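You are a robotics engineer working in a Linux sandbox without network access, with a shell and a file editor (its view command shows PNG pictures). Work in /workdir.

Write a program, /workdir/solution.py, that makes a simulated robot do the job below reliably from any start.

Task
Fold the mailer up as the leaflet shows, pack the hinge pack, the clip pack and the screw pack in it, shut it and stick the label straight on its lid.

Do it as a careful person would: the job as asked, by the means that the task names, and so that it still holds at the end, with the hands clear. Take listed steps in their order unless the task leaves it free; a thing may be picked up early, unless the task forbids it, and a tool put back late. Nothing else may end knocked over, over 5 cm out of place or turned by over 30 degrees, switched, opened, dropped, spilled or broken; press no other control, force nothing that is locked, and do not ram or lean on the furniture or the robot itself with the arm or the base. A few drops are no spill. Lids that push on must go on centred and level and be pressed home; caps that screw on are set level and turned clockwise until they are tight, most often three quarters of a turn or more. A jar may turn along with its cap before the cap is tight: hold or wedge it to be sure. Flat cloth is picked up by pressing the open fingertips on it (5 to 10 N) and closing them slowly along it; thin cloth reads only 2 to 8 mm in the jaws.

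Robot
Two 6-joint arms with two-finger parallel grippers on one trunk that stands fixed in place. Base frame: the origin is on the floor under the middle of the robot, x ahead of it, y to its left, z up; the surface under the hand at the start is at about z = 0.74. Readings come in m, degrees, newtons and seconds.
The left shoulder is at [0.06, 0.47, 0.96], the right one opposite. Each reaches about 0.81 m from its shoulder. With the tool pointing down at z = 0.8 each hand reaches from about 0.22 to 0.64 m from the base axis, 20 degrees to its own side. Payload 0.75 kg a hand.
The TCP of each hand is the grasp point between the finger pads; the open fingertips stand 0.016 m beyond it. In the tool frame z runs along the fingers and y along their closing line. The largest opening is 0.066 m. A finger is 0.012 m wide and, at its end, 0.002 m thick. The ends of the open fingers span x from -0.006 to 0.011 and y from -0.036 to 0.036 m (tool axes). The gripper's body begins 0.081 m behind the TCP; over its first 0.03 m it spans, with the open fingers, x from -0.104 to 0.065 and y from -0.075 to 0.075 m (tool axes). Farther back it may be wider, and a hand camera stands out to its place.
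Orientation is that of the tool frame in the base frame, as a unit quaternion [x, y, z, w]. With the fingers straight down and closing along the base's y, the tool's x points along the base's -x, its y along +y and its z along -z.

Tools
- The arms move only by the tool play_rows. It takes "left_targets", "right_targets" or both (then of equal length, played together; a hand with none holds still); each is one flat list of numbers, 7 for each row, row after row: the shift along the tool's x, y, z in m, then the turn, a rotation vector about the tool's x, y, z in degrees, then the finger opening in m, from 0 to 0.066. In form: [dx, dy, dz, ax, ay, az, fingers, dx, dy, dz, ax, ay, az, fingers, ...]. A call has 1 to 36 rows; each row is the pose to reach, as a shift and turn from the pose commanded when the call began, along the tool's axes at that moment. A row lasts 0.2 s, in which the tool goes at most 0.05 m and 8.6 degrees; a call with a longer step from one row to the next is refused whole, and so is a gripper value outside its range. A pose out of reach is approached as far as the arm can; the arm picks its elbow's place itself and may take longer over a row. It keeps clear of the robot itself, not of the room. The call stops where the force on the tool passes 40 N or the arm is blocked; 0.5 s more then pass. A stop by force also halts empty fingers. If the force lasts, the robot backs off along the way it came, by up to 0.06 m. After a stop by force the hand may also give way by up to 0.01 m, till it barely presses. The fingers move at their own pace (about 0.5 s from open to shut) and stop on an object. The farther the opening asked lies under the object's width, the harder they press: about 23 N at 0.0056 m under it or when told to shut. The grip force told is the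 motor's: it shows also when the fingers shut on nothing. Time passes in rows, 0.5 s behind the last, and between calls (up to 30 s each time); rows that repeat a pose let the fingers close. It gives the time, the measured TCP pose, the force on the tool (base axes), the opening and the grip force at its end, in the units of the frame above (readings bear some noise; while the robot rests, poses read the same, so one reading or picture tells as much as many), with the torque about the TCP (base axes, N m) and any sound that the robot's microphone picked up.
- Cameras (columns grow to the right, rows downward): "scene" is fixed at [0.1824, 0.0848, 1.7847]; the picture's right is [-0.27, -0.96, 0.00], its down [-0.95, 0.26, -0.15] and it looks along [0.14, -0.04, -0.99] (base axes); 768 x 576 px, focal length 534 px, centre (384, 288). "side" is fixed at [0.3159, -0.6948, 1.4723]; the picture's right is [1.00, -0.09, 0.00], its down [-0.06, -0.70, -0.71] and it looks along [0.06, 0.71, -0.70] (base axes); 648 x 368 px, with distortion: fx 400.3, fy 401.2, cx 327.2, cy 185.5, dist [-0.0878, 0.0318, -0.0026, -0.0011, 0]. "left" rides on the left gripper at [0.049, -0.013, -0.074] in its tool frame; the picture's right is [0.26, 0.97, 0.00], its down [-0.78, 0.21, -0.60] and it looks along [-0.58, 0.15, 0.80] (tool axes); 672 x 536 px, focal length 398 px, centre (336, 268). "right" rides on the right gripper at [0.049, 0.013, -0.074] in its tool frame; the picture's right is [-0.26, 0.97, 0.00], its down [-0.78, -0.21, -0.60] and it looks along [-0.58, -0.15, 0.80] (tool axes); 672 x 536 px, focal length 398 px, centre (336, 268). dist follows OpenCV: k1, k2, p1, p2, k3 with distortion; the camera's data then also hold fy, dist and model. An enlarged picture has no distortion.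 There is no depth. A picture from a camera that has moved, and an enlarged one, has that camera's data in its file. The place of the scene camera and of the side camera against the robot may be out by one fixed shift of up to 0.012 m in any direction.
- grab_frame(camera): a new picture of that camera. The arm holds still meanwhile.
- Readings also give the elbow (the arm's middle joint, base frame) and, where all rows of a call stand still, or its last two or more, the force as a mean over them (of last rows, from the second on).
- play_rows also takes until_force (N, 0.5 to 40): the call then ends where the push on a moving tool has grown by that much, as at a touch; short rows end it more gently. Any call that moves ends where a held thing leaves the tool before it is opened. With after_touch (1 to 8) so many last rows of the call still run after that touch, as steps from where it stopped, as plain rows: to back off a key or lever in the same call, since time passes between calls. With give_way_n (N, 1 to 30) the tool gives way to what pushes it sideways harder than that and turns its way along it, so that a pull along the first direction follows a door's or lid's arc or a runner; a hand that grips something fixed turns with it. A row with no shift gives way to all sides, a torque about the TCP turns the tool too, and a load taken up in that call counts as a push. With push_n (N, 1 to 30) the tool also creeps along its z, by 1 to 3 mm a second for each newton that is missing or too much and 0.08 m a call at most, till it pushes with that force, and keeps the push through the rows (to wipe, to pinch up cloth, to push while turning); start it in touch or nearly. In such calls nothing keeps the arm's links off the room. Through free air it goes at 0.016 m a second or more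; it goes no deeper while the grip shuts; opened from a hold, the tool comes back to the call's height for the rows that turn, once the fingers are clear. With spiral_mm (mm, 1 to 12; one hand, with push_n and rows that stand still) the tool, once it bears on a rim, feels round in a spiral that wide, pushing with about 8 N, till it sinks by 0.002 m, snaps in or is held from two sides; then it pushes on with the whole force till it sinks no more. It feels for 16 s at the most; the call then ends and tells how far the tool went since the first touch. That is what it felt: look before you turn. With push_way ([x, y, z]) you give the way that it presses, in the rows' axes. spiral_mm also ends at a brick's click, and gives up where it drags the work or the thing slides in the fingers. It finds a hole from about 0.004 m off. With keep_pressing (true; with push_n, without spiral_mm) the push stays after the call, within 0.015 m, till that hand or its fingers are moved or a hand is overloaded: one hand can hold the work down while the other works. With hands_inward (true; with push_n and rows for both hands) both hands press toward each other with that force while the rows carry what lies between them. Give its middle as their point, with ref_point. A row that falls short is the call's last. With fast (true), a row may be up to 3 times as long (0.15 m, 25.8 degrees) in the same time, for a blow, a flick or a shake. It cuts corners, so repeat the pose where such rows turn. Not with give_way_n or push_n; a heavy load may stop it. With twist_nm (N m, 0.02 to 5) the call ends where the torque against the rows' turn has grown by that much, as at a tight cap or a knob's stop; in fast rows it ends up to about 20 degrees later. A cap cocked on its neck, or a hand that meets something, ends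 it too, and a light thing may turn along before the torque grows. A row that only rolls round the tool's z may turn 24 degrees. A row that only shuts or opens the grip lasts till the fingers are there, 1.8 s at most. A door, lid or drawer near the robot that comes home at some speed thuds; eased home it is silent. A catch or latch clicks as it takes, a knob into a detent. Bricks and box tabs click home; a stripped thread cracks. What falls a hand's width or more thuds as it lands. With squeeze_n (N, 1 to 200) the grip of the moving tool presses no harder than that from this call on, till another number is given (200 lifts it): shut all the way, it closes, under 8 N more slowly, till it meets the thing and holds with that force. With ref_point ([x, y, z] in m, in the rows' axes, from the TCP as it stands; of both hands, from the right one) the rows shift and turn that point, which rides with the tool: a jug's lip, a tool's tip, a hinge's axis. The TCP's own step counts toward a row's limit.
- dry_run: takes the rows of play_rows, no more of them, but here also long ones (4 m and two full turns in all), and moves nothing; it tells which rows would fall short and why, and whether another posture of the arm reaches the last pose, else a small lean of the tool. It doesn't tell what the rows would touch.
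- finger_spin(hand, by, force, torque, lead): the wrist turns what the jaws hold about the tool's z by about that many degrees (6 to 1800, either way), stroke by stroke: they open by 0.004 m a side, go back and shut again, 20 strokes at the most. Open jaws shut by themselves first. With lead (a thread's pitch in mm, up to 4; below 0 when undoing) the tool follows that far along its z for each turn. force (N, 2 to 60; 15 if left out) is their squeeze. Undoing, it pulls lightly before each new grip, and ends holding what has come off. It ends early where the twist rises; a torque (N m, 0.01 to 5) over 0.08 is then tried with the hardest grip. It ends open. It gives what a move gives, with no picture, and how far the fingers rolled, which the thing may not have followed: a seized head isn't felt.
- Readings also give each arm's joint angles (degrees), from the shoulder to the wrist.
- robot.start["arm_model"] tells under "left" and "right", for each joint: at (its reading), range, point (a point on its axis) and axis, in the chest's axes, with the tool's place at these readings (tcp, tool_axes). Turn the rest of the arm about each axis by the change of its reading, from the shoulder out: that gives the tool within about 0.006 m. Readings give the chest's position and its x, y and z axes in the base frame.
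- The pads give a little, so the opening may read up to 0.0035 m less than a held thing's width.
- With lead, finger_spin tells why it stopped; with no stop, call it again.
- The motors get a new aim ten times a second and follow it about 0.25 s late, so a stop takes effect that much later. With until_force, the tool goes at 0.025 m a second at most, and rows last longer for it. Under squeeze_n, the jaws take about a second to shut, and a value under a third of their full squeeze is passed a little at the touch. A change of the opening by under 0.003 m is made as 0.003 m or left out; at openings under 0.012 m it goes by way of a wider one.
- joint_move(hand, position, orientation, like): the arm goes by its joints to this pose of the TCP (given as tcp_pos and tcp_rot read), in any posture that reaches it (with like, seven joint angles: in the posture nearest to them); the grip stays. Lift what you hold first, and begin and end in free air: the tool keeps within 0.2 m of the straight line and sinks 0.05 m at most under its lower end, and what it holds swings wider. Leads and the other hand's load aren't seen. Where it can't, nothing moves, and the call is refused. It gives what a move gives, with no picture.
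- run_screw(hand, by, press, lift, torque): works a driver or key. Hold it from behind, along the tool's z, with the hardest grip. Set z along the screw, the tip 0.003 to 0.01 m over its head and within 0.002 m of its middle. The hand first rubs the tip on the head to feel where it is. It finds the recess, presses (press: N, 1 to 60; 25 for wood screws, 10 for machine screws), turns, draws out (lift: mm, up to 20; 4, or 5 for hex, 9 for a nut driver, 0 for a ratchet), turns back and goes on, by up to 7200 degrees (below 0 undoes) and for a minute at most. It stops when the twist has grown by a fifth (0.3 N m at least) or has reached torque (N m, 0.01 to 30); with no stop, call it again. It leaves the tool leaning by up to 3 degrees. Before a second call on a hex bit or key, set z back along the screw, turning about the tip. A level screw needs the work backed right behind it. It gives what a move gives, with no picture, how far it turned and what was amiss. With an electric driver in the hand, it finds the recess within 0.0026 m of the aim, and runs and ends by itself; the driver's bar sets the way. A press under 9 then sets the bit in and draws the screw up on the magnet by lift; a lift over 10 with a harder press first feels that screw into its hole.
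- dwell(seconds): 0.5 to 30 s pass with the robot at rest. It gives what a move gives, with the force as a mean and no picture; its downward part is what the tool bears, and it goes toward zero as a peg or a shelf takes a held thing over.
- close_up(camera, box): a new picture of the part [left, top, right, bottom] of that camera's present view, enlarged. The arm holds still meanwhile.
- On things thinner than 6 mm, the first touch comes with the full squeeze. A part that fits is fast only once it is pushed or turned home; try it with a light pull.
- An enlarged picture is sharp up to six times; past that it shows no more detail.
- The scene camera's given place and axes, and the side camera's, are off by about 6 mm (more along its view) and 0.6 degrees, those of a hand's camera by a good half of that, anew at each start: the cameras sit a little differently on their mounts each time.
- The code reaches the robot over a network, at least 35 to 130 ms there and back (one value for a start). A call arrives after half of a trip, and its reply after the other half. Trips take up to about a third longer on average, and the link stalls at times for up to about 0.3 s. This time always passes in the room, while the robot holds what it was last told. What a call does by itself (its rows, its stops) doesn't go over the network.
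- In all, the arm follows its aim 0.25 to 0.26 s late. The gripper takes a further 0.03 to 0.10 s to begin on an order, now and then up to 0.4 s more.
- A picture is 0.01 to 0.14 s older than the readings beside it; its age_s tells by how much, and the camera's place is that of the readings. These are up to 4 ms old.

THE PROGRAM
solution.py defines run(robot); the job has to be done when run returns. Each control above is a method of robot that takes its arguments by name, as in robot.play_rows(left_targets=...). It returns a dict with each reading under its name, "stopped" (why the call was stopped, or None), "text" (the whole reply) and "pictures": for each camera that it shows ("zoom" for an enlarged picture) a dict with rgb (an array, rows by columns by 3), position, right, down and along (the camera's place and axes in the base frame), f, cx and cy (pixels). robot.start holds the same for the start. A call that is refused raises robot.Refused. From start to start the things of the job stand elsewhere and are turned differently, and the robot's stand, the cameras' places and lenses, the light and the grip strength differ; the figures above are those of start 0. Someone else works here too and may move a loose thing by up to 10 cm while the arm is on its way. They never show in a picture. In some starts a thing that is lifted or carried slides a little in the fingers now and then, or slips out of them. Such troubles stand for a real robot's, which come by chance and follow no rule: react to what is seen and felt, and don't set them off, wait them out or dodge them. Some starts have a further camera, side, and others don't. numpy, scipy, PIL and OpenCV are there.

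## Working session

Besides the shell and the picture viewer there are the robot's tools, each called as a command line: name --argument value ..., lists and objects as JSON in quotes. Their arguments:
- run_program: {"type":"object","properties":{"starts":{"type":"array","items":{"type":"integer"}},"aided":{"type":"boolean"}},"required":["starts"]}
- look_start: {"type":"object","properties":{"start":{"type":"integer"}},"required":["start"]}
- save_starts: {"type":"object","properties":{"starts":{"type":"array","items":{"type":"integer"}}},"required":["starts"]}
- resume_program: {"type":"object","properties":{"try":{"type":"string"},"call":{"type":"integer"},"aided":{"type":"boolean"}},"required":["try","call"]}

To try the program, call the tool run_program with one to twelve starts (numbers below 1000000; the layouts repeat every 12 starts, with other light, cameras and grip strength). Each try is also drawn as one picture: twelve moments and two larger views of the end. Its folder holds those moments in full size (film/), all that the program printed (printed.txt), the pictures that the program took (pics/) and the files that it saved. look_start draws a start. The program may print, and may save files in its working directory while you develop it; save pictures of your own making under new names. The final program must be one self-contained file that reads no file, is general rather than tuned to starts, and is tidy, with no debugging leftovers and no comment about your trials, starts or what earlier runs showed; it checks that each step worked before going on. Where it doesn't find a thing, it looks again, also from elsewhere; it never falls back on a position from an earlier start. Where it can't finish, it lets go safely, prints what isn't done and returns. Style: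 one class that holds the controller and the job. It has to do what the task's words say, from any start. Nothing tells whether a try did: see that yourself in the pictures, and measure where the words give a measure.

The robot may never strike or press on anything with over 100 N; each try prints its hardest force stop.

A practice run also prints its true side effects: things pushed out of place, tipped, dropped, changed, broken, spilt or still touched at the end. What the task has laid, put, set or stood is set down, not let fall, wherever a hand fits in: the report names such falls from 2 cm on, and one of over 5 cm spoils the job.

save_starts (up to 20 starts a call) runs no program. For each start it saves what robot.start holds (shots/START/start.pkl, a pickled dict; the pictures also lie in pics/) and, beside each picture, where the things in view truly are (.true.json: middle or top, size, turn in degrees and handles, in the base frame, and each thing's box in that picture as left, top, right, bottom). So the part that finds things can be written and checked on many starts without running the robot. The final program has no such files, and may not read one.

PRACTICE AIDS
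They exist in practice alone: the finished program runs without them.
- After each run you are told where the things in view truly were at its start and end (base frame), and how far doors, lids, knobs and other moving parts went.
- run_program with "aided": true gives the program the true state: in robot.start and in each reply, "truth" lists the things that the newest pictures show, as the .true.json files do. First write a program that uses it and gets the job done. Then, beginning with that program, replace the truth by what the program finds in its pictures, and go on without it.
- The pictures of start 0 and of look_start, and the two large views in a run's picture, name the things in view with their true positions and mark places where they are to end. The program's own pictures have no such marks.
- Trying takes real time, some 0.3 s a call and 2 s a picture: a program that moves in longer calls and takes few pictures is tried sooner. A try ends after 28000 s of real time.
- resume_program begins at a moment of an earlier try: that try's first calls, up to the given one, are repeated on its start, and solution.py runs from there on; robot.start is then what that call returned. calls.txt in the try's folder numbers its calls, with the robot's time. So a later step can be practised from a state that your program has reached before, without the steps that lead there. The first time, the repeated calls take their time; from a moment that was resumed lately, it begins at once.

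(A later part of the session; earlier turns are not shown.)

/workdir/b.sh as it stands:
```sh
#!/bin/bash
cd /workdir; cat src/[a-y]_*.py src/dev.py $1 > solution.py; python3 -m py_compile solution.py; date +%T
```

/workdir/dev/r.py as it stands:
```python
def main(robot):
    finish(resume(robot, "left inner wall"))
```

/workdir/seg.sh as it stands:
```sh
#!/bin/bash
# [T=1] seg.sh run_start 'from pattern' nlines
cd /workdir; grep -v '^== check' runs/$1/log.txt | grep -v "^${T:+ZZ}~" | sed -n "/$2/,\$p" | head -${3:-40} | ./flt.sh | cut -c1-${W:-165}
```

```bash
cd /workdir && T=1 W=200 ./seg.sh 103_start38 '===== the left side wall 0' 70; T=1 W=200 ./seg.sh 103_start38 '===== the label 0' 30; cat src/h_label.py
```

```text
===== the left side wall 0 287 481.8
~ 289 t=491.0 r p=[ 80.  -14.7  10.2] e=[ 0.  -0.7 -0.8] F=[0. 0. 0.] op=0
~ 290 t=491.8 r p=[ 80.7 -14.8  10.2] e=[ 0.7 -0.8 -0.8] F=[0. 0. 0.] op=0
~ 291 t=492.5 r p=[ 80.5 -14.4  11.8] e=[ 0.5 -0.4  0.8] F=[0. 0. 0.] op=0
~ 292 t=493.3 r p=[ 77.9 -11.7  12.9] e=[-2.1  2.3  1.9] F=[0. 0. 0.] op=0
~ 293 t=494.1 r p=[ 80.7 -15.1  10.7] e=[ 0.7 -1.1 -0.3] F=[0. 0. 0.] op=0
~ 294 t=495.9 r p=[ 81.2 -15.6   3.8] e=[ 1.2 -1.6  0.8] F=[  0.   0. -18.] op=0
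~ 296 t=499.3 l p=[-189.1   -7.8   10.9] e=[-0.1  0.2  0.3] F=[0. 0. 0.] op=66 | r p=[ 81.2 -15.6   3.7] e=[ 1.2 -1.6  0.7] F=[  0.   0. -18.] op=0
~ 297 t=500.7 l p=[-189.1   -8.     4.7] e=[-1.1 -0.   0.1] F=[ 0.  0. -4.] op=66 | r p=[ 81.2 -15.6   3.7] e=[ 1.2 -1.6  0.7] F=[  0.   0. -18.] op=0
~ 298 t=502.1 l p=[-180.1   -8.8    4.6] e=[-0.1 -0.8 -0.1] F=[ 3.   0.  -1.5] op=66 | r p=[ 81.1 -15.6   3.7] e=[ 1.1 -1.6  0.7] F=[ -2.4  -0.  -18. ] op=0
~ 299 t=503.1 l p=[-180.1   -8.7    4.5] e=[-0.1 -0.7 -0.2] F=[ 3.  0. -5.] op=66 | r p=[ 81.1 -15.6   3.7] e=[ 1.1 -1.6  0.7] F=[ -2.4  -0.  -18. ] op=0
~ 300 t=504.1 l p=[-180.    -8.7    4.6] e=[ 0.  -0.7 -0.1] F=[4. 0. 0.] op=66 | r p=[ 81.1 -15.5   3.7] e=[ 1.1 -1.5  0.7] F=[ -3.2  -0.  -18. ] op=0
~ 301 t=508.5 l p=[-164.    -9.1   45.2] e=[-1.3 -1.1 -1.2] F=[ 2.4  0.  -0.8] op=66 | r p=[ 81.2 -15.6   3.8] e=[ 1.2 -1.6  0.8] F=[ -1.9  -0.  -18. ] op=0
crank 4.0 0.1 0.0 [-1.28 -1.07 -1.21]
~ 302 t=509.7 l p=[-188.1   -7.4   45. ] e=[ 1.   0.6 -1.3] F=[0. 0. 0.] op=66 | r p=[ 81.1 -15.7   3.7] e=[ 1.1 -1.7  0.7] F=[ -0.   0. -18.] op=0
~ 304 t=521.1 l p=[-209.4  -16.5   33.2] e=[-1.4 -0.5 -1.5] F=[0. 0. 0.] op=66 | r p=[ 81.  -15.8   3.8] e=[ 1.  -1.8  0.8] F=[ -0.   0. -18.] op=0
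~ 305 t=521.9 l p=[-207.3  -14.6   35.4] e=[0.7 1.5 0.7] F=[0. 0. 0.] op=66 | r p=[ 81.  -15.8   3.8] e=[ 1.  -1.8  0.8] F=[ -0.   0. -18.] op=0
~ 306 t=522.6 l p=[-207.8  -16.    34.9] e=[0.2 0.  0.2] F=[0. 0. 0.] op=66 | r p=[ 81.  -15.8   3.8] e=[ 1.  -1.8  0.8] F=[ -0.   0. -18.] op=0
~ 307 t=523.9 l p=[-208.3  -16.8   28.9] e=[-0.3 -0.8  1.2] F=[ 0.  0. -3.] op=65 | r p=[ 81.1 -15.7   3.7] e=[ 1.1 -1.7  0.7] F=[ -0.   0. -18.] op=0
STOP 308 stopped in row 7 (left hand): the force on the tool passed its limit at 40 N (the readings are from after the stop); the commanded pose is now the measured one
~ 308 t=525.6 l p=[-203.3  -12.2   29.2] e=[0. 0. 0.] F=[0. 0. 0.] op=66 | r p=[ 80.8 -15.3   4.1] e=[0. 0. 0.] F=[0. 0. 0.] op=0
Trouble with the left side wall: stopped in row 7 (left hand): the force on the tool passed its limit at 40 N (the readings are from after the stop); the commanded pose is now the measured one
~ 309 t=528.0 l p=[-255.3   -3.1   76.2] e=[-0.7 -1.4 -1.4] F=[0. 0. 0.] op=66
~ 310 t=531.0 r p=[ 90.3 -18.9  85.4] e=[-3.3  3.   7.9] F=[0. 0. 0.] op=10
     fit 0.951 [370.3 -16.6] -85.0 front=92 back=84 outerL=4 topL=2 innerL=-1
===== the left side wall 1 314 536.5
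~ 316 t=540.8 r p=[ 77.2 -15.1   9.7] e=[-2.8 -1.1 -1.3] F=[0. 0. 0.] op=0
~ 317 t=541.7 r p=[ 81.3 -12.9  10.7] e=[ 1.3  1.1 -0.3] F=[0. 0. 0.] op=0
~ 318 t=542.6 r p=[ 79.2 -13.8  11.4] e=[-0.8  0.2  0.4] F=[0. 0. 0.] op=0
~ 319 t=543.5 r p=[ 79.9 -15.3  10.7] e=[-0.1 -1.3 -0.3] F=[0. 0. 0.] op=0
~ 320 t=544.3 r p=[ 81.6 -15.6  10.3] e=[ 1.6 -1.6 -0.7] F=[0. 0. 0.] op=0
~ 321 t=546.1 r p=[ 81.8 -15.    3.7] e=[ 1.8 -1.   0.7] F=[  0.   0. -18.] op=0
~ 323 t=549.5 l p=[-188.1   -9.2   10.5] e=[ 0.9 -1.2 -0. ] F=[0. 0. 0.] op=66 | r p=[ 81.8 -14.9   3.7] e=[ 1.8 -0.9  0.7] F=[  0.   0. -18.] op=0
~ 324 t=550.3 l p=[-189.9   -7.3   10.1] e=[-0.9  0.7 -0.5] F=[0. 0. 0.] op=66 | r p=[ 81.8 -14.9   3.7] e=[ 1.8 -0.9  0.7] F=[  0.   0. -18.] op=0
~ 325 t=551.1 l p=[-188.3   -8.1   10.8] e=[ 0.7 -0.1  0.2] F=[0. 0. 0.] op=66 | r p=[ 81.8 -14.9   3.7] e=[ 1.8 -0.9  0.7] F=[  0.   0. -18.] op=0
~ 326 t=552.5 l p=[-188.5   -7.4    4.4] e=[-0.5  0.6 -0.2] F=[ 0.  0. -4.] op=66 | r p=[ 81.8 -14.9   3.7] e=[ 1.8 -0.9  0.7] F=[  0.   0. -18.] op=0
~ 327 t=553.9 l p=[-179.    -8.4    4.8] e=[ 1.  -0.4  0.4] F=[ 3.   0.  -1.5] op=66 | r p=[ 81.8 -14.9   3.7] e=[ 1.8 -0.9  0.7] F=[ -2.4  -0.  -18. ] op=0
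~ 328 t=554.9 l p=[-178.5   -8.3    4.9] e=[ 1.5 -0.3  0.5] F=[ 3.  0. -5.] op=66 | r p=[ 81.7 -14.9   3.7] e=[ 1.7 -0.9  0.7] F=[ -2.4  -0.  -18. ] op=0
~ 329 t=555.9 l p=[-176.9   -8.3    4.6] e=[ 3.2 -0.3  0.2] F=[4.5 0.  0. ] op=66 | r p=[ 81.6 -14.7   3.6] e=[ 1.6 -0.7  0.6] F=[ -3.6  -0.  -18. ] op=0
~ 330 t=560.3 l p=[-156.5   -9.5   46.8] e=[ 3.1 -1.5  0.7] F=[ 2.6  0.  -1. ] op=66 | r p=[ 81.5 -14.9   3.7] e=[ 1.5 -0.9  0.7] F=[ -2.1  -0.  -18. ] op=0
crank 4.5 -0.2 3.2 [ 3.1  -1.52  0.65]
~ 331 t=561.5 l p=[-188.4   -8.5   46.1] e=[ 0.7 -0.5 -0. ] F=[0. 0. 0.] op=66 | r p=[ 81.5 -14.9   3.8] e=[ 1.5 -0.9  0.8] F=[  0.  -0. -18.] op=0
~ 333 t=573.0 l p=[-209.1  -15.6   36.5] e=[-1.1  0.4  1.8] F=[0. 0. 0.] op=66 | r p=[ 81.5 -15.    3.8] e=[ 1.5 -1.   0.8] F=[  0.  -0. -18.] op=0
~ 334 t=573.8 l p=[-208.5  -16.3   33.6] e=[-0.5 -0.2 -1.1] F=[0. 0. 0.] op=66 | r p=[ 81.5 -15.    3.8] e=[ 1.5 -1.   0.8] F=[  0.  -0. -18.] op=0
~ 335 t=575.0 l p=[-208.1  -17.3   28.7] e=[-0.  -1.3  1. ] F=[ 0.  0. -3.] op=64 | r p=[ 81.5 -14.8   3.7] e=[ 1.5 -0.8  0.7] F=[  0.  -0. -18.] op=0
STOP 336 stopped in row 5 (left hand): the force on the tool passed its limit at 42 N (the readings are from after the stop); the commanded pose is now the measured one
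~ 336 t=576.6 l p=[-207.3  -16.7   29.4] e=[0. 0. 0.] F=[0. 0. 0.] op=65 | r p=[ 81.  -14.3   4.2] e=[0. 0. 0.] F=[0. 0. 0.] op=0
Trouble with the left side wall: stopped in row 5 (left hand): the force on the tool passed its limit at 42 N (the readings are from after the stop); the commanded pose is now the measured one
~ 337 t=579.0 l p=[-258.9   -5.    75.6] e=[-0.3  0.4 -2. ] F=[0. 0. 0.] op=66
~ 338 t=581.6 r p=[ 92.2 -17.5  86.2] e=[-2.4  2.8  8.7] F=[0. 0. 0.] op=10
     fit 0.954 [371.  -17.1] -84.2 front=92 back=83 outerL=4 topL=1 innerL=5
===== the left side wall 2 342 587.1
~ 344 t=594.1 l p=[-47.  -16.9  11.8] e=[-2.  -2.9  0.8] F=[0. 0. 0.] op=0 | r p=[ 77.3 -13.4  11.8] e=[-2.7  0.6  0.8] F=[0. 0. 0.] op=0
~ 345 t=594.9 l p=[-45.8 -15.1   8.7] e=[-0.8 -1.1 -2.3] F=[0. 0. 0.] op=0 | r p=[ 81.  -11.9  10.9] e=[ 1.   2.1 -0.1] F=[0. 0. 0.] op=0
~ 346 t=595.8 l p=[-46.3 -13.4   9.3] e=[-1.3  0.6 -1.7] F=[0. 0. 0.] op=0 | r p=[ 81.2 -14.6  10.4] e=[ 1.2 -0.6 -0.6] F=[0. 0. 0.] op=0
~ 347 t=596.5 l p=[-44.2 -12.   12. ] e=[0.8 2.  1. ] F=[0. 0. 0.] op=0 | r p=[ 83.5 -17.4   8.5] e=[ 3.5 -3.4 -2.5] F=[0. 0. 0.] op=0
~ 348 t=597.3 l p=[-44.3 -14.6  11.9] e=[ 0.7 -0.6  0.9] F=[0. 0. 0.] op=0 | r p=[ 80.7 -15.3   9.6] e=[ 0.7 -1.3 -1.4] F=[0. 0. 0.] op=0
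~ 349 t=598.7 l p=[-46.6 -15.1   2.7] e=[-1.6 -1.1 -0.3] F=[  0.   0. -12.] op=0 | r p=[ 80.1 -14.5   3.9] e=[ 0.1 -0.5  0.9] F=[  0.   0. -12.] op=0
~ 350 t=599.7 l p=[-46.4 -13.2   2.5] e=[  0.9 -13.   -0.5] F=[ -0.4   2.8 -12. ] op=0 | r p=[ 80.1 -14.    3.7] e=[ 3.  -1.2  0.7] F=[ -1.5   0.6 -12. ] op=0
~ 351 t=600.7 l p=[-49.5   1.2   2.8] e=[-2.1  1.5 -0.2] F=[ -0.5   4.2 -12. ] op=0 | r p=[ 77.8 -11.9   3.8] e=[0.8 1.  0.8] F=[ -2.4   0.9 -12. ] op=0
~ 352 t=603.1 l p=[-46.8   0.9  31.2] e=[ 0.5  1.1 -1.8] F=[0. 0. 0.] op=10 | r p=[ 74.7 -12.6  33.9] e=[-2.3  0.2  0.9] F=[0. 0. 0.] op=10
     fit 0.951 [379.6 -15.2] -88.2 front=92 back=83
~ 356 t=611.7 r p=[ 78.6 -14.5  11.9] e=[-1.4 -0.5  0.9] F=[0. 0. 0.] op=0
~ 357 t=612.5 r p=[ 83.1 -13.4   9.6] e=[ 3.1  0.6 -1.4] F=[0. 0. 0.] op=0
~ 358 t=613.2 r p=[ 80.7 -13.3  10.5] e=[ 0.7  0.7 -0.5] F=[0. 0. 0.] op=0
~ 359 t=614.0 r p=[ 79.1 -14.4  12. ] e=[-0.9 -0.4  1. ] F=[0. 0. 0.] op=0
~ 360 t=614.9 r p=[ 79.6 -14.6  11.1] e=[-0.4 -0.6  0.1] F=[0. 0. 0.] op=0
~ 361 t=616.7 r p=[ 80.3 -14.    3.6] e=[0.3 0.  0.6] F=[  0.   0. -18.] op=0
~ 363 t=620.1 l p=[-189.8   -7.5    8.9] e=[-0.8  0.5 -1.7] F=[0. 0. 0.] op=66 | r p=[ 80.3 -13.9   3.6] e=[0.3 0.1 0.6] F=[  0.   0. -18.] op=0
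~ 364 t=620.9 l p=[-189.3   -9.6    9.3] e=[-0.3 -1.6 -1.2] F=[0. 0. 0.] op=66 | r p=[ 80.3 -13.9   3.6] e=[0.3 0.1 0.6] F=[  0.   0. -18.] op=0
===== the label 0 706 1312.5
~ 708 t=1316.6 l p=[-85.8 -30.   69.6] e=[ 0.2 -2.   0.6] F=[0. 0. 0.] op=0 | r p=[ 86.7 -28.9  68.1] e=[ 0.7 -0.9 -0.9] F=[0. 0. 0.] op=0
~ 709 t=1317.4 l p=[-85.8 -27.3  69. ] e=[ 0.2  0.7 -0. ] F=[0. 0. 0.] op=0 | r p=[ 86.1 -26.6  69.2] e=[0.1 1.4 0.2] F=[0. 0. 0.] op=0
~ 710 t=1318.2 r p=[ 84.4 -26.5  70.9] e=[-1.6  1.5  1.9] F=[0. 0. 0.] op=0
~ 711 t=1318.9 l p=[-86.1 -26.9  68.8] e=[-0.1  1.1 -0.2] F=[0. 0. 0.] op=0 | r p=[ 86.3 -28.9  68.6] e=[ 0.3 -0.9 -0.4] F=[0. 0. 0.] op=0
~ 712 t=1319.7 l p=[-87.  -28.7  68.4] e=[-1.  -0.7 -0.6] F=[0. 0. 0.] op=0 | r p=[ 88.2 -29.3  67. ] e=[ 2.2 -1.3 -2. ] F=[0. 0. 0.] op=0
~ 713 t=1321.1 l p=[-84.4 -28.3  61.5] e=[ 1.6 -0.3  0.5] F=[  0.   0. -12.] op=0 | r p=[ 87.8 -29.1  58.9] e=[ 1.8 -1.1 -2.1] F=[  0.   0. -12.] op=0
~ 714 t=1322.2 l p=[-82.4 -19.9  61.1] e=[ 1.7 -6.5  0.1] F=[  0.4   2.8 -12. ] op=0 | r p=[ 87.  -41.4  58.2] e=[ 0.1 -8.8 -2.8] F=[  0.3  -1.9 -12. ] op=0
~ 715 t=1323.2 l p=[-82.2 -19.6  61. ] e=[ 1.8 -6.2 -0. ] F=[  0.2   3.6 -12. ] op=0 | r p=[ 87.  -41.3  58.3] e=[ 0.1 -8.7 -2.7] F=[  0.2  -0.7 -12. ] op=0
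~ 716 t=1324.2 l p=[-82.1 -13.9  61.2] e=[ 1.9 -0.5  0.2] F=[  0.    4.3 -12. ] op=0 | r p=[ 86.8 -40.6  58.4] e=[-0.1 -8.  -2.6] F=[  0.2   0.5 -12. ] op=0
~ 717 t=1325.2 l p=[-82.1 -13.9  61.2] e=[ 1.9 -0.5  0.2] F=[  0.    4.3 -12. ] op=0 | r p=[ 87.  -40.5  58.3] e=[ 0.1 -7.9 -2.7] F=[  0.2   1.5 -12. ] op=0
~ 718 t=1327.6 l p=[-83.7 -12.2  90.7] e=[ 0.4  1.2 -0.3] F=[0. 0. 0.] op=10 | r p=[ 85.5 -34.1  90.4] e=[-1.4 -1.5 -0.6] F=[0. 0. 0.] op=10
     fit 0.993 [394.7  42.2] -87.7 front=90 back=91
label [ 370.91 -343.32  815.01  -82.39   -0.06   -0.57] 0.9347826086956522
label [ 369.08 -343.24  816.71  -82.39   -0.66   -0.23] 0.9891304347826086
TEXT 727 1341.3 right hand out of reach, approached as far as the arm can: row 2 (row 2: the arm would meet the robot's body; short by 0.006 m and 0.0 degrees)
~ 727 t=1341.3 r p=[387.6 -96.3  95.5] e=[0. 0. 0.] F=[0. 0. 0.] op=30
Trouble with the label: a hand fell short of its way
TEXT 728 1342.9 right hand out of reach, approached as far as the arm can: row 4 (row 4: the arm would meet the robot's body; short by 0.013 m and 0.0 degrees)
~ 728 t=1342.9 r p=[389.8 -96.3  95.3] e=[0. 0. 0.] F=[0. 0. 0.] op=40
~ 729 t=1345.5 r p=[389.6 -96.1 157.8] e=[-0.2  0.2 -2.5] F=[0. 0. 0.] op=50
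     fit 0.997 [394.7  42.1] -87.7 front=90 back=91
labelled None 0.1956521739130435
===== the label 1 735 1351.7
label [ 370.91 -343.32  815.02  -82.39   -0.07   -0.57] 0.9347826086956522
label [ 368.93 -343.54  816.45  -82.43   -0.67   -0.29] 0.9891304347826086
TEXT 742 1362.7 right hand out of reach, approached as far as the arm can: row 1 (row 1: the arm would meet the robot's body; short by 0.005 m and 0.0 degrees)
~ 742 t=1362.7 r p=[386.7 -96.7 105.4] e=[0. 0. 0.] F=[0. 0. 0.] op=30
Trouble with the label: a hand fell short of its way
TEXT 743 1364.9 right hand out of reach, approached as far as the arm can: row 7 (row 7: the arm would meet the robot's body; short by 0.011 m and 0.0 degrees)
    # ------------------------------------------------------------------ the label
    def seek_label(self, view):
        """Where a scene view best shows a white label on a dark feeder, as a label pose."""
        colours, grid = self.plan_view(view, self.table + FEEDER_HEIGHT, 2.5)
        white = np.log(cv2.morphologyEx(colours.min(2), cv2.MORPH_CLOSE, np.ones((5, 5), np.uint8)) + 15)
        white = cv2.copyMakeBorder(white, *[45] * 4, cv2.BORDER_REPLICATE)
        near = np.uint8((abs(grid - [470, -380]) < [190, 200]).all(-1))     # within the right hand's reach
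        offsets, best = np.moveaxis(np.mgrid[-45:46, -45:46], 0, -1) * 2.5, (-np.inf,)
        for yaw in range(0, 360, 5):
            x, y = np.moveaxis(offsets @ turn("z", yaw)[:2, :2], -1, 0)
            label = (abs(x) < 28) & (abs(y) < 41)
            parts = (x > 33) & (x < 55) & (abs(y - 25) < 38), (x < -33) & (x > -55) & (abs(y - 25) < 38), (abs(x) < 50) & (abs(y - 68) < 22)
            light, *dark = (cv2.matchTemplate(white, np.float32(part / part.sum()), cv2.TM_CCORR) for part in (label, *parts))
            _, score, _, (j, i) = cv2.minMaxLoc(light - np.max(dark, 0), near)
            best = max(best, (score, *grid[i, j], yaw))
        self.cost = best[0]
        return A([*best[1:3], self.table + FEEDER_HEIGHT, wrap(best[3]), 0, 0])

    @staticmethod
    def label_axes(pose):
        return turn("z", pose[3]) @ turn("x", -pose[4]) @ turn("y", pose[5])

    def fit_label(self, view, guess, spread, start=-50):
        """Fits the label's pose (base place, yaw, dip, roll) to its outline from `start` along it on; None if it isn't there."""
        scale = view.f / norm(guess[:3] - view.place)
        white = np.log(cv2.morphologyEx(view.soft[..., 2], cv2.MORPH_CLOSE, np.ones((2 * int(1.5 * scale) + 3,) * 2, np.uint8)) + 15)
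        rim, out = LABEL_RIM[LABEL_RIM[:, 1] > start], LABEL_OUT[LABEL_RIM[:, 1] > start]

        def misfit(pose):
            error = ((view.pixel(pose[:3] + rim @ self.label_axes(pose).T) - at) * normal).sum(1)[fall > 0.1]
            return np.r_[np.arcsinh(error / (reach / 6)), (pose - guess) / spread]

        pose = guess
        for reach in np.maximum(3, scale * A([14, 10, 5, 2, 1])):
            axes = self.label_axes(pose)
            at, normal, fall = view.edges(white, pose[:3] + rim @ axes.T, np.cross(UP, out) @ axes.T, out @ axes.T, reach)
            pose = least_squares(misfit, pose, max_nfev=20).x
        self.cost = (abs(misfit(pose)[:-6]) < 1.7).sum() / len(rim)
        return pose if (abs(misfit(pose)[:-6]) < 1.7).sum() > 0.55 * len(rim) else None

    def label_on_feeder(self, view):
        pose = self.seek_label(view)
        return self.fit_label(view if view.hand else self.scene_view(pose[:3], 260), pose, A([8, 8, 0.5, 8, 0.5, 0.5]))

    def take_label(self, h):
        """Grips the label by the end that stands out over its feeder and peels it off."""
        def grasp(pose, y, z, opening=None):
            axes = turn("z", pose[3] - self.yaw)
            return self.local(pose[:3]) + axes @ [0, y, z], axes @ pointing(90, 28, 90), opening

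        poses = map(self.label_on_feeder, self.looks(h, (400, -570), (300, -360)))
        pose = next((pose for pose in poses if pose is not None), None)
        if pose is None:
            raise Trouble("the label is not on its feeder")
        print('label', pose, self.cost)
        self.rebend(h, -1)
        self.fly(**{h: grasp(pose, -55, 38, 66)})
        self.settle(h, within=2)
        pose = self.fit_label(self.hand_view(h), pose, A([8, 8, 8, 3, 3, 3]))
        if pose is None:
            raise Trouble("the hand's camera does not show the label")
        print('label', pose, self.cost)
        self.go(h, grasp(pose, -56, 13, 30), step=12)
        self.settle(h, within=1.5)
        self.go(h, grasp(pose, -29, 2), step=7)
        self.settle(h, within=1.2)
        self.go(h, (None, None, 0), (None,), (None,), squeeze_n=15)
        self.go(h, *[grasp(pose, y, z) for y, z in ((-26, 12), (-20, 30), (-13, 60), (-13, 95))], step=6)

    def aim_label(self, h):
        """Holds the label over its place on the lid, steering by the scene camera."""
        place, yaw, bias = LABEL_PLACE + [0, -16, 50], 0, np.zeros(3)
        self.fly(**{h: (place + 30 * UP, pointing(90, 28, 90))})
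        for _ in range(5):
            self.go(h, (place, pointing(90 + yaw, 28, 90)), step=12)
            self.settle(h)
            self.fit(self.scene_view(self.world([0, 0, 30]), 420))
            tip, tool = self.pose(h)
            guess = np.r_[self.world(tip + 23 * tool[:, 2] - 2.5 * UP) + bias, self.yaw + yaw, 35, 0]
            pose = self.fit_label(self.scene_view(guess[:3], 240), guess, A([8, 8, 1, 5, 1, 1]), -12)
            if pose is None:
                if self.label_on_feeder(self.scene_view()) is not None:
                    raise Trouble("the label has stayed on its feeder")
                continue
            far = self.local(pose[:3] + 42.5 * self.label_axes(pose)[:, 1])
            miss, askew = (LABEL_PLACE + [0, 41, 0] - far) * [1, 1, 0], wrap(self.yaw - pose[3])
            print('aim', pose, self.cost, miss, askew); self.ang()
            if norm(miss) < 2 and abs(askew) < 0.8:
                return
            bias += pose[:3] - guess[:3]
            place, yaw = (far + miss + turn("z", askew) @ (tip - far)) * [1, 1, 0] + place * UP, yaw + askew

    def lay_label(self, h):
        """Lays the label down from its far edge on; the other hand holds it there while the finger is drawn out."""
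        over = self.aim(h)[0] * [1, 1, 0] + LABEL_PLACE * UP
        self.go(h, *[(over + [0, y, z],) for y, z in ((0, 37), (-4, 30), (-8.5, 21), (-11, 12), (-12, 6))], step=3)
        self.press(8, **{OTHER[h]: (LABEL_PLACE + [0, 18, 3], pointing(90 + 90 * SIDE[OTHER[h]], 62))})
        self.go(h, (None, None, 7), (None,), (over + [0, -22, 8],), step=3)
        self.go(h, (over + [0, -34, 12],), step=5)
        self.go(h, (over + [25, -34, 30],), (over + [60, -22, 80],), step=15)
        self.release(OTHER[h], up=70)

    def dab_label(self, h):
        """Presses the label down all over; rubbing would shift the mailer."""
        tool = pointing(90, 84)
        self.fly(**{h: (LABEL_PLACE + [0, 34, 30], tool, 0)})
        for opening, places in ((0, (34, 11, -11, -34)), (44, (-35, -12, 12, 35))):
            for y in places:
                above = LABEL_PLACE + [0, y, 12]
                self.go(h, (above, tool, opening), (None,), step=12)
                self.settle(h, within=2.5)
                self.go(h, (above - 12 * UP,), (None, None, None, -11 * UP), *[(None,)] * 5, (None, None, None, 0 * UP), (above,), step=6)
        self.go(h, (above + 50 * UP,))

    def labelled(self):
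        """Whether the label lies straight on the lid, clear of its edges."""
        guess = np.r_[self.world(LABEL_PLACE), self.yaw, 0, 0]
        pose = self.fit_label(self.scene_view(guess[:3], 240), guess, A([8, 8, 0.5, 5, 1, 1]))
        print('labelled', None if pose is None else (self.local(pose[:3]), wrap(pose[3] - self.yaw)), self.cost)
        return pose is not None and abs(wrap(pose[3] - self.yaw)) < 4 and abs(self.local(pose[:3])[1] - LABEL_PLACE[1]) < 9

    def stick_label(self):
        self.take_label("right")
        self.aim_label("right")
        self.lay_label("right")
```

```bash
cd /workdir && grep -h "cranked" runs/09[3-8]*/log.txt runs/10[0-2]*/log.txt 2>/dev/null | grep '#' | sed -E 's/box.*tilt [0-9.]+//; s/ [LR](be|fe)=[-0-9]+//g; s/ (bw|fw)=[-0-9]+//g' | cut -c1-100 | head -50; for s in 36 37 38 39 40 41 42 43 44 45 46 47; do echo $s; grep -A2 -E 'F=\[ 0.  0. -3.\] op=6[3-6]' runs/103_start$s/log.txt | grep -E '^~' | grep -E 'F=\[ 0.  0. -3.\] op=6|F=\[ ?-?1. +0. +-0.3\]' | sed -E 's/.*([lr] p=\[[^]]*\] e=\[[^]]*\]) F=\[( 0.  0. -3.| ?-?1. +0. +-0.3)\].*/\1/' | paste - - | cut -c1-120; done; cat r.sh
```

```text
  #1 cranked   Llidwing=13
  #1 cranked   Llidwing=12
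  #6 cranked  
  #19 cranked   Liw=10 Lwt=2
  #37 cranked   Liw=88 Low=90 Lwt=92 Riw=10
  #1 cranked   Llidwing=11
  #6 cranked  
  #19 cranked   Liw=3 Lwt=6
  #36 cranked   Liw=99 Low=90 Lwt=80 Riw=13 Rwt=-1
  #1 cranked   Llidwing=10
  #6 cranked  
  #19 cranked   Liw=13 Lwt=-1
  #38 cranked   Liw=98 Low=90 Lwt=81 Riw=11
  #1 cranked   Llidwing=10
  #6 cranked  
  #19 cranked   Liw=11 Lwt=-1
  #1 cranked   Llidwing=11
  #6 cranked  
  #19 cranked   Liw=8 Lwt=1
  #36 cranked   Liw=99 Low=90 Lwt=81 Riw=11 Rwt=1
  #2 cranked   Low=1 Lwt=-1
  #6 cranked   Liw=31 Llidwing=12
  #2 cranked   Liw=10 Lwt=2
36
l p=[-114.3  179.9   26.8] e=[-0.7 -0.1 -0.6]	l p=[-89.7 181.7  27.7] e=[-2.1  1.7  1. ]
l p=[-207.5  -17.7   27.3] e=[ 0.5 -1.7 -0.4]	l p=[-176.3  -17.8   27.8] e=[ 1.7 -1.8  0.6]
37
l p=[-114.5  180.9   28.1] e=[-0.9  0.9  0.7]	l p=[-93.5 185.9  28.5] e=[-5.9  5.9  0.4]
l p=[-209.3  -16.    28. ] e=[-1.2  0.   0.3]	l p=[-192.    -2.6   28.4] e=[-14.   13.4   0.4]
r p=[208.  -17.   25.8] e=[-0.1 -1.  -1.9]	r p=[175.6 -16.7  26.4] e=[-2.4 -0.6  0.6]
38
l p=[-112.9  179.    27. ] e=[ 0.7 -1.  -0.4]	l p=[-92.3 186.3  27.7] e=[-4.7  6.3  0.7]
l p=[-208.3  -16.8   28.9] e=[-0.3 -0.8  1.2]	l p=[-208.1  -17.3   28.7] e=[-0.  -1.3  1. ]
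r p=[208.4 -15.6  29.3] e=[0.3 0.5 1.6]	r p=[179.  -12.4  29.7] e=[0.9 3.7 0.4]
39
l p=[-113.5  179.5   26.1] e=[ 0.1 -0.5 -1.2]	l p=[-86.8 180.4  26.9] e=[0.8 0.4 0.8]
l p=[-208.6  -15.2   28.7] e=[-0.6  0.8  1. ]	l p=[-187.9   -3.5   29.2] e=[-9.9 12.6  0.5]
r p=[208.3 -16.   29. ] e=[0.3 0.1 1.3]	r p=[177.5 -15.9  29.5] e=[-0.5  0.1  0.5]
40
l p=[-112.5  177.4   26.6] e=[ 1.1 -2.6 -0.8]	l p=[-88.6 182.3  27.2] e=[-1.   2.3  0.6]
l p=[-207.8  -15.9   29.4] e=[0.2 0.2 1.7]	l p=[-188.7   -3.8   29.8] e=[-10.7  12.3   0.4]
r p=[207.6 -16.3  27.9] e=[-0.5 -0.3  0.2]	r p=[174.  -17.3  28.5] e=[-4.  -1.2  0.6]
41
l p=[-114.3  179.8   26.7] e=[-0.7 -0.2 -0.7]	l p=[-94.7 186.1  27.1] e=[-7.1  6.1  0.4]
l p=[-207.4  -15.5   29.1] e=[0.6 0.5 1.4]	l p=[-182.9   -4.9   29.6] e=[-4.9 11.1  0.4]
r p=[207.1 -17.4  29.1] e=[-0.9 -1.4  1.4]	r p=[176.3 -17.3  29.6] e=[-1.7 -1.3  0.5]
42
l p=[-113.4  179.7   27.6] e=[ 0.2 -0.3  0.2]	l p=[-93.1 185.8  28.2] e=[-5.5  5.8  0.5]
l p=[-208.1  -16.5   28. ] e=[-0.1 -0.5  0.3]	l p=[-175.4  -17.3   28.8] e=[ 2.6 -1.3  0.8]
r p=[208.6 -17.   27. ] e=[ 0.6 -1.  -0.7]	r p=[176.9 -15.6  27.5] e=[-1.2  0.4  0.5]
43
l p=[-113.1  179.6   27.7] e=[ 0.5 -0.4  0.3]	l p=[-94.7 186.8  28.4] e=[-7.1  6.8  0.7]
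l p=[-209.1  -16.9   27.2] e=[-1.  -0.9 -0.5]	l p=[-177.1  -18.8   27.9] e=[ 0.9 -2.7  0.6]
r p=[208.1 -16.4  26.7] e=[ 0.  -0.4 -1. ]	r p=[176.6 -16.6  27.3] e=[-1.4 -0.6  0.6]
44
l p=[-115.3  180.9   25.5] e=[-1.7  0.9 -1.9]	l p=[-93.9 185.7  26.4] e=[-6.3  5.7  0.9]
l p=[-209.1  -16.7   28.3] e=[-1.1 -0.6  0.6]	l p=[-188.5   -4.5   28.7] e=[-10.4  11.6   0.5]
r p=[208.  -16.5  28. ] e=[-0.  -0.5  0.3]	r p=[182.7  -8.2  28.9] e=[4.7 7.8 0.9]
45
l p=[-113.7  179.9   26.5] e=[-0.1 -0.1 -0.9]	l p=[-87.2 182.8  27.3] e=[0.4 2.8 0.9]
r p=[207.6 -17.2  29. ] e=[-0.4 -1.1  1.3]	r p=[175.4 -17.3  29.3] e=[-2.6 -1.3  0.3]
46
l p=[-115.8  181.2   24.6] e=[-2.2  1.2 -2.8]	l p=[-100.5  191.3   25.3] e=[-12.9  11.3   0.7]
l p=[-207.9  -15.8   27.4] e=[ 0.1  0.2 -0.3]	l p=[-178.5  -10.2   28.2] e=[-0.5  5.8  0.8]
r p=[209.5 -16.7  28.4] e=[ 1.5 -0.7  0.7]	r p=[178.7 -13.8  28.8] e=[0.7 2.3 0.4]
47
l p=[-113.6  179.6   27.8] e=[ 0.  -0.4  0.4]	l p=[-89.3 182.4  28.4] e=[-1.7  2.4  0.6]
r p=[208.8 -17.2  25.9] e=[ 0.8 -1.2 -1.8]	r p=[181.  -10.9  26.2] e=[3.  5.1 0.3]
#!/bin/bash
# r.sh 'until' : build a solution that resumes at the matching checkpoint and stops after that step
cd /workdir; echo "def main(robot):
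    finish(resume(robot, ${1:+\"$1\"}))" > dev/r.py; ./b.sh dev/r.py
```

```bash
cd /workdir && cat src/b_ctl.py
```

```text
class Job:
    # ------------------------------------------------------------------ the arms
    def __init__(self, robot):
        self.robot, self.now = robot, robot.start
        self.todo = "placing the blank"                         # the step in hand
        self.table = TABLE
        self.origin, self.yaw = A([350, 0, TABLE]), -90.0       # the mailer's frame
        self.zero = {h: np.zeros(6) for h in HANDS}             # true less read joint angles
        self.mount = {h: np.zeros(6) for h in HANDS}            # true less told place of a hand camera
        self.scene_fix = np.zeros(6)
        self.shift = {h: np.zeros(3) for h in HANDS}            # true less told place of a shoulder
        self.wrist = {h: np.zeros(6) for h in HANDS}            # true less told seat of the fingers
        self.folds = dict.fromkeys(list(PANELS)[1:], 0.0)       # the angle of each crease
        self.room = ROOM                                        # points on other things, in the base frame
        self.grip, self.bent = {h: 66.0 for h in HANDS}, {h: 1 for h in HANDS}
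        self.sent, self.goal, self.way, self.trim, self.push = {}, {}, {}, {}, {}
        self.clicks = 0                                         # how many the microphone has picked up
        self.locked = set()                                     # sides whose tabs have clicked
        self.packs = {}                                         # each pack's foot, yaw and size as last seen
        self.laid = set()                                       # packs that a hand has set in the mailer
        self.adrift = set()                                     # hands whose command is not exactly known
        for h in HANDS:
            self.push[h] = np.zeros(3)
            self.rest(h)
        self.scene = View(robot.start["pictures"]["scene"])
        self.cast = {camera: self.colour_cast(View(robot.start["pictures"][camera])) for camera in ("scene", *HANDS)}

    def call(self, name, **arguments):
        try:
            reply = getattr(self.robot, name)(**arguments)
        except self.robot.Refused as refusal:
            raise Trouble(str(refusal)) from None
        if "left_tcp_pos" in reply:
            self.now = reply
        self.clicks += sum(heard.count("click") for heard in re.findall("heard:.*", reply["text"]))
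        return reply

    def reading(self, h):
        tool = Rotation.from_quat(self.now[h + "_tcp_rot"]).as_matrix()
        return 1000 * A(self.now[h + "_tcp_pos"]) + tool @ TIP, tool

    def joints(self, h):
        """The joint angles as read, refined by the finer reading of the tool's pose."""
        coarse = np.delete(A(self.now[h + "_joint angles"], float), 2)
        fine = inverse(h, *self.reading(h), np.copysign(1, coarse[4]))
        return fine if fine is not None and abs(fine - coarse).max() < 1 else coarse

    def opening(self, h):
        return 1000 * self.now[h + "_opening"]

    def stopped(self, h):
        """After a stop the robot commands the pose that it measured; an arm that rests on nothing has sagged since."""
        q = self.joints(h)
        self.sent[h] = forward(h, q - (self.push[h][2] > -10) * yielding(h, q, np.zeros(3))[0])
        self.adrift.add(h)

    def rest(self, h):
        """Takes the arm's present pose as its aim."""
        self.stopped(h)
        self.goal[h], self.way[h], self.trim[h], self.push[h] = self.joints(h), np.zeros(6), np.zeros(6), np.zeros(3)

    def anchor(self, h):
        """Rows are relative; in free air, this gives the hand the command that it is thought to have."""
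        place, tool = self.sent[h]
        self.call("joint_move", hand=h, position=((place - tool @ TIP) / 1000).tolist(),
                  orientation=Rotation.from_matrix(tool).as_quat().tolist(), like=np.insert(self.goal[h], 2, 0).tolist())
        self.adrift.discard(h)

    def rebend(self, h, bent):
        """Bends a wrist down (1) or up (-1), high over its own side of the table."""
        if self.bent[h] != bent:
            place = self.local([440, -330 * SIDE[h], self.table + 220])
            tools = {1: pointing(25 * SIDE[h] - self.yaw, 78), -1: pointing(10 * SIDE[h] - self.yaw, 28, 90 * SIDE[h])}
            self.fly(**{h: (place, tools[-bent])})
            self.bent[h] = bent
            q = self.goal[h] = self.solve(h, place, tools[bent])
            self.sent[h] = forward(h, q - yielding(h, q, np.zeros(3))[0])
            self.anchor(h)

    def world(self, place):
        return self.origin + A(place, float) @ turn("z", self.yaw).T

    def local(self, place):
        return (A(place, float) - self.origin) @ turn("z", self.yaw)

    def true_pose(self, h, q):
        place, tool = forward(h, q + self.zero[h])
        return place + self.shift[h] + tool @ self.wrist[h][:3], tool @ rotation(self.wrist[h][3:])

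    def pose_at(self, h, q):
        place, tool = self.true_pose(h, q)
        return self.local(place), turn("z", -self.yaw) @ tool

    def pose(self, h):
        """Where the fingertips truly are, in the mailer's frame."""
        return self.pose_at(h, self.joints(h))

    def aim(self, h):
        return self.pose_at(h, self.goal[h])

    def lag(self, h):
        return self.pose(h)[0] - self.aim(h)[0]

    def solve(self, h, place, tool):
        tool = turn("z", self.yaw) @ tool @ rotation(-self.wrist[h][3:])
        q = inverse(h, self.world(place) - self.shift[h] - tool @ self.wrist[h][:3], tool, self.bent[h])
        return None if q is None else q - self.zero[h]

    def reach(self, h, place, tool):
        """Joint angles for a pose; at the end of the arm's reach the tool leans a little, away from the shoulder."""
        lean = unit(np.cross(tool[:, 2], place - self.local([60, -470 * SIDE[h], 960])))
        for angle in np.arange(0, 12, 0.5):
            q = self.solve(h, place, rotation(angle * lean) @ tool)
            if q is not None:
                return q
        raise Trouble(f"the {h} hand cannot reach {np.round(self.world(place))}")

    def easy(self, h, place, tool):
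        """Whether a pose lies well within reach, with the wrist bent enough to be steered."""
        q = self.solve(h, place, tool)
        return q is not None and q[2] > 34 and abs(q[4]) > 24

    def path(self, h, stops, step=30, swing=6.5):
        """Rows (joints, opening, push) through stops of (place, tool axes, opening, push); None keeps one."""
        rows = []
        last = [*self.aim(h), self.grip[h], self.push[h]]
        for stop in stops:
            stop = list(stop) + [None] * 4
            new = [a if b is None else A(b, float) for a, b in zip(last, stop)]
            spin = rotvec(last[1].T @ new[1])
            n = int(np.ceil(max(1, norm(new[0] - last[0]) / step, norm(spin) / swing, norm(new[3] - last[3]) / 4) - 1e-3))
            for u in np.arange(1, n + 1) / n:
                q = self.reach(h, last[0] + u * (new[0] - last[0]), last[1] @ rotation(u * spin))
                rows.append((q, float(new[2]), last[3] + u * (new[3] - last[3])))
            last = new
        return rows

    @staticmethod
    def sweep(h, q0, q1):
        """Joint angles, row by row, of a quick move through free air."""
        places, tools = zip(*(forward(h, q) for q in np.linspace(q0, q1, 11)))
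        pace = max(norm(np.diff(places, axis=0)).max() / 72,
                   max(norm(rotvec(a.T @ b)) for a, b in zip(tools, tools[1:])) / 17)
        n = int(np.ceil(10 * pace)) + 1
        return [q0 + u * (q1 - q0) for u in (np.r_[0.5, np.arange(1.5, n - 1), n - 1] / (n - 1) if n > 1 else [1])]

    def obstacles(self, h, but=None):
        """Points on all that a hand has to keep clear of, but for the pack of that name."""
        card = np.vstack([DOTS[key] @ axes[:, :2].T + shift + 1.5 * axes[:, 2]
                          for key, (axes, shift, _) in panels(self.folds).items()])
        place, tool = self.aim(OTHER[h])
        return np.vstack([card[card[:, 2] > 6], place + HAND @ tool.T, self.local(self.room)]
                         + [self.local(self.pack_top(name)) for name in self.packs if name != but])

    def route(self, h, place, tool, grip=None, load=None):
        """Rows that take the arm by its joints to a pose, with a detour where the direct way is not clear."""
        grip = self.grip[h] if grip is None else grip
        start, goal, points = self.goal[h], self.reach(h, place, tool), self.obstacles(h, load)
        width = max(grip, self.grip[h], self.opening(h))

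        def near(q):
            place, tool = self.pose_at(h, q)
            ways = [(0, 0, 70), (0, -50, 90), (90 * SIDE[h], -30, 60), -90 * tool[:, 2], (0, -40, 170), (120 * SIDE[h], -60, 150)]
            ways = [(0, 0, 30), (70 * SIDE[h], 0, 10), (90 * SIDE[h], -60, 20), (0, -70, 20), *ways[:2]] if load else ways
            return [q] + [v for v in (self.solve(h, place + way, tool) for way in ways) if v is not None]

        def risk(q0, q1):
            count = 2 + int(abs(q1 - q0).max() / 3)
            poses = [self.pose_at(h, q) for q in np.linspace(q0, q1, count)[1:-1]]
            return sum(max(0, 22 - min(clearance(points, *pose, width, bool(load)), pose[0][2] + 5)) ** 2 / 20
                       for pose in poses) + abs(q1 - q0).max() / 30

        legs = [(start, goal)]
        if risk(start, goal) > abs(goal - start).max() / 30 + 3:
            outs, ins = ([(risk(q, v), v) for v in near(q)] for q in (start, goal))
            (_, out), (_, into) = min(product(outs, ins), key=lambda p: p[0][0] + p[1][0] + risk(p[0][1], p[1][1]))
            legs = [(a, b) for a, b in ((start, out), (out, into), (into, goal)) if a is not b]
        rows = [q for a, b in legs for q in [*self.sweep(h, a, b), b]][:-1]
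        return [(q, grip, np.zeros(3)) for q in rows]

    def play(self, plans, ways=None, resume=6, **options):
        """Plays rows for one hand or both, with each joint's sag and friction made up for."""
        count = max(map(len, plans.values()))
        for first in range(0, count, 36):
            targets = {}
            for h, plan in plans.items():
                origin, axes = self.sent[h]
                origin, targets[h + "_targets"] = origin - axes @ TIP, []
                for k in range(first, min(first + 36, count)):
                    q, self.grip[h], self.push[h] = plan[min(k, len(plan) - 1)]
                    self.way[h] = ways[h] if ways else np.clip(self.way[h] + (q - self.goal[h]) / 0.1, -1, 1)
                    self.goal[h] = q
                    sag, band = yielding(h, q, turn("z", self.yaw) @ self.push[h])
                    place, tool = self.sent[h] = forward(h, q - sag + band * self.way[h] + self.trim[h])
                    shift = (place - tool @ TIP - origin) @ axes / 1000
                    targets[h + "_targets"] += [*map(float, shift), *map(float, rotvec(axes.T @ tool)),
                                                float(np.clip(self.grip[h] / 1000, 0, 0.066))]
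            reply = self.call("play_rows", **targets, **options)
            if "held thing" in (reply["stopped"] or "") and resume:
                # Card that yields between the fingers is taken for a thing that slips: go on from there.
                done = first + int(re.search(r"row (\d+)", reply["stopped"])[1]) - 1
                for h in HANDS:
                    self.stopped(h)
                rest = {h: plans.get(h, [])[done:] or [(self.goal[h], self.grip[h], self.push[h])] for h in HANDS}
                return self.play(rest, resume=resume - 1, **options)
            astray = any(norm(self.lag(h)) > 35 + 5 * norm(self.push[h][:2]) for h in plans)
            if reply["stopped"] or "out of reach" in reply["text"] or astray:
                for h in HANDS if reply["stopped"] else plans:
                    self.rest(h)
                raise Trouble(reply["stopped"] or "a hand fell short of its way")

    def go(self, h, *stops, step=30, swing=6.5, **options):
        """Takes a hand through stops. If the other holds the mailer down, it takes up the sideways push."""
        plans, other = {h: self.path(h, stops, step, swing)}, OTHER[h]
        if self.push[other][2] < -10:
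            plans[other] = [(self.goal[other], self.grip[other], self.push[other] + 0.8 * (self.push[h] - push) * [1, 1, 0])
                            for *_, push in plans[h]]
        self.play(plans, **options)

    def fly(self, **poses):
        """Takes hands through free air to (place, tool axes[, opening])."""
        for h in poses:
            self.trim[h] = np.zeros(6)
        self.play({h: self.route(h, *pose) for h, pose in poses.items()}, fast=True)
        for h in self.adrift & set(poses):
            self.anchor(h)

    def settle(self, *hands, within=0.8):
        """Trims the command of hands in free air till they stand where they should."""
        for most in (16, 10, 8, 8):
            plans, ways = {}, {}
            for h in (h for h in hands if norm(self.lag(h)) > within):
                if norm(self.lag(h)) > most:
                    raise Trouble(f"something is in the {h} hand's way")
                error = self.goal[h] - self.joints(h)
                error *= abs(error) > [0.04, 0.04, 0.05, 0.1, 0.1, 0.3]
                back = (error != 0) & (error * self.way[h] <= 0)
                self.trim[h] = self.trim[h] + np.clip(np.where(back, 0.5, 1) * error, -1, 1)
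                plans[h], ways[h] = [(self.goal[h], self.grip[h], self.push[h])], np.where(back, np.sign(error), self.way[h])
            if not plans:
                break
            self.play(plans, ways)

    def park(self, *hands):
        """Takes hands up and aside, out of the scene camera's way."""
        for h in hands:
            self.rebend(h, 1)
        poses = {h: (self.local([300, -400 * SIDE[h], self.table + 230]), pointing(55 * SIDE[h] - self.yaw, 75)) for h in hands}
        if self.adrift or any(norm(self.aim(h)[0] - place) > 1 for h, (place, _) in poses.items()):
            self.fly(**poses)

    def venture(self, step):
        """Does a step; if it meets with trouble, says so and draws the hands back."""
        try:
            step()
        except Trouble as trouble:
            print(f"Trouble with {self.todo}: {trouble}")
            self.let_go()

    def let_go(self):
        """Takes all pushes off and draws the hands back from the work, the one that holds it down last."""
        for h in sorted(HANDS, key=lambda h: -self.push[h][2]):
            place, tool = self.aim(h)
            ways = (-65 * tool[:, 2] + 10 * UP, 65 * UP, 30 * UP) if place[2] < 170 else ()
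            for way in ways:
                try:
                    self.go(h, (None, None, None, 0 * UP), (None, None, min(66, self.opening(h) + 10)), (None,),
                            (place + way,), step=12)
                    break
                except Trouble:
                    place = self.aim(h)[0]
```

```bash
cd /workdir && cat dev/col.py dev/off.py | head -60; cat dev/ed.py; cat b.sh
```

```text
exec(open('/workdir/dev/off.py').read())
import json
class NR:
    def __init__(s,n): s.start=pickle.load(open(f'/workdir/shots/{n}/start.pkl','rb'))
N=[35]+list(range(100,159))
def truth(n,cam='scene'): return {t['name']:t for t in json.load(open(f'/workdir/shots/{n}/pics/000_{cam}.true.json'))['things']}
# offline helper: exec the sources
import glob,sys,os,builtins
src=''.join(open(f).read() for f in sorted(glob.glob('/workdir/src/[a-y]_*.py')))+open('/workdir/src/dev.py').read()
exec(compile(src,'solution','exec'),globals())
print=builtins.print
class NoRobot:
    def __init__(s,n): s.start=pickle.load(open(f'/workdir/shots/{n%12}/start.pkl','rb'))
def sub(f,a,b,n=1):
    p='/workdir/src/'+f+'.py'; s=open(p).read()
    assert s.count(a)>=1 and (n==0 or s.count(a)==n),(f,a[:60],s.count(a))
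    open(p,'w').write(s.replace(a,b))
def func(f,name,new):
    import re
    p='/workdir/src/'+f+'.py'; s=open(p).read()
    m=re.search(r'^    def '+name+r'\(.*?(?=^    def |^    @|^    # ---|\Z)',s,re.S|re.M); assert m,name
    last=m.end()==len(s)
    open(p,'w').write(s[:m.start()]+(new.strip('\n')+('\n' if last else '\n\n') if new.strip() else '')+s[m.end():])
#!/bin/bash
cd /workdir; cat src/[a-y]_*.py src/dev.py $1 > solution.py; python3 -m py_compile solution.py; date +%T
```

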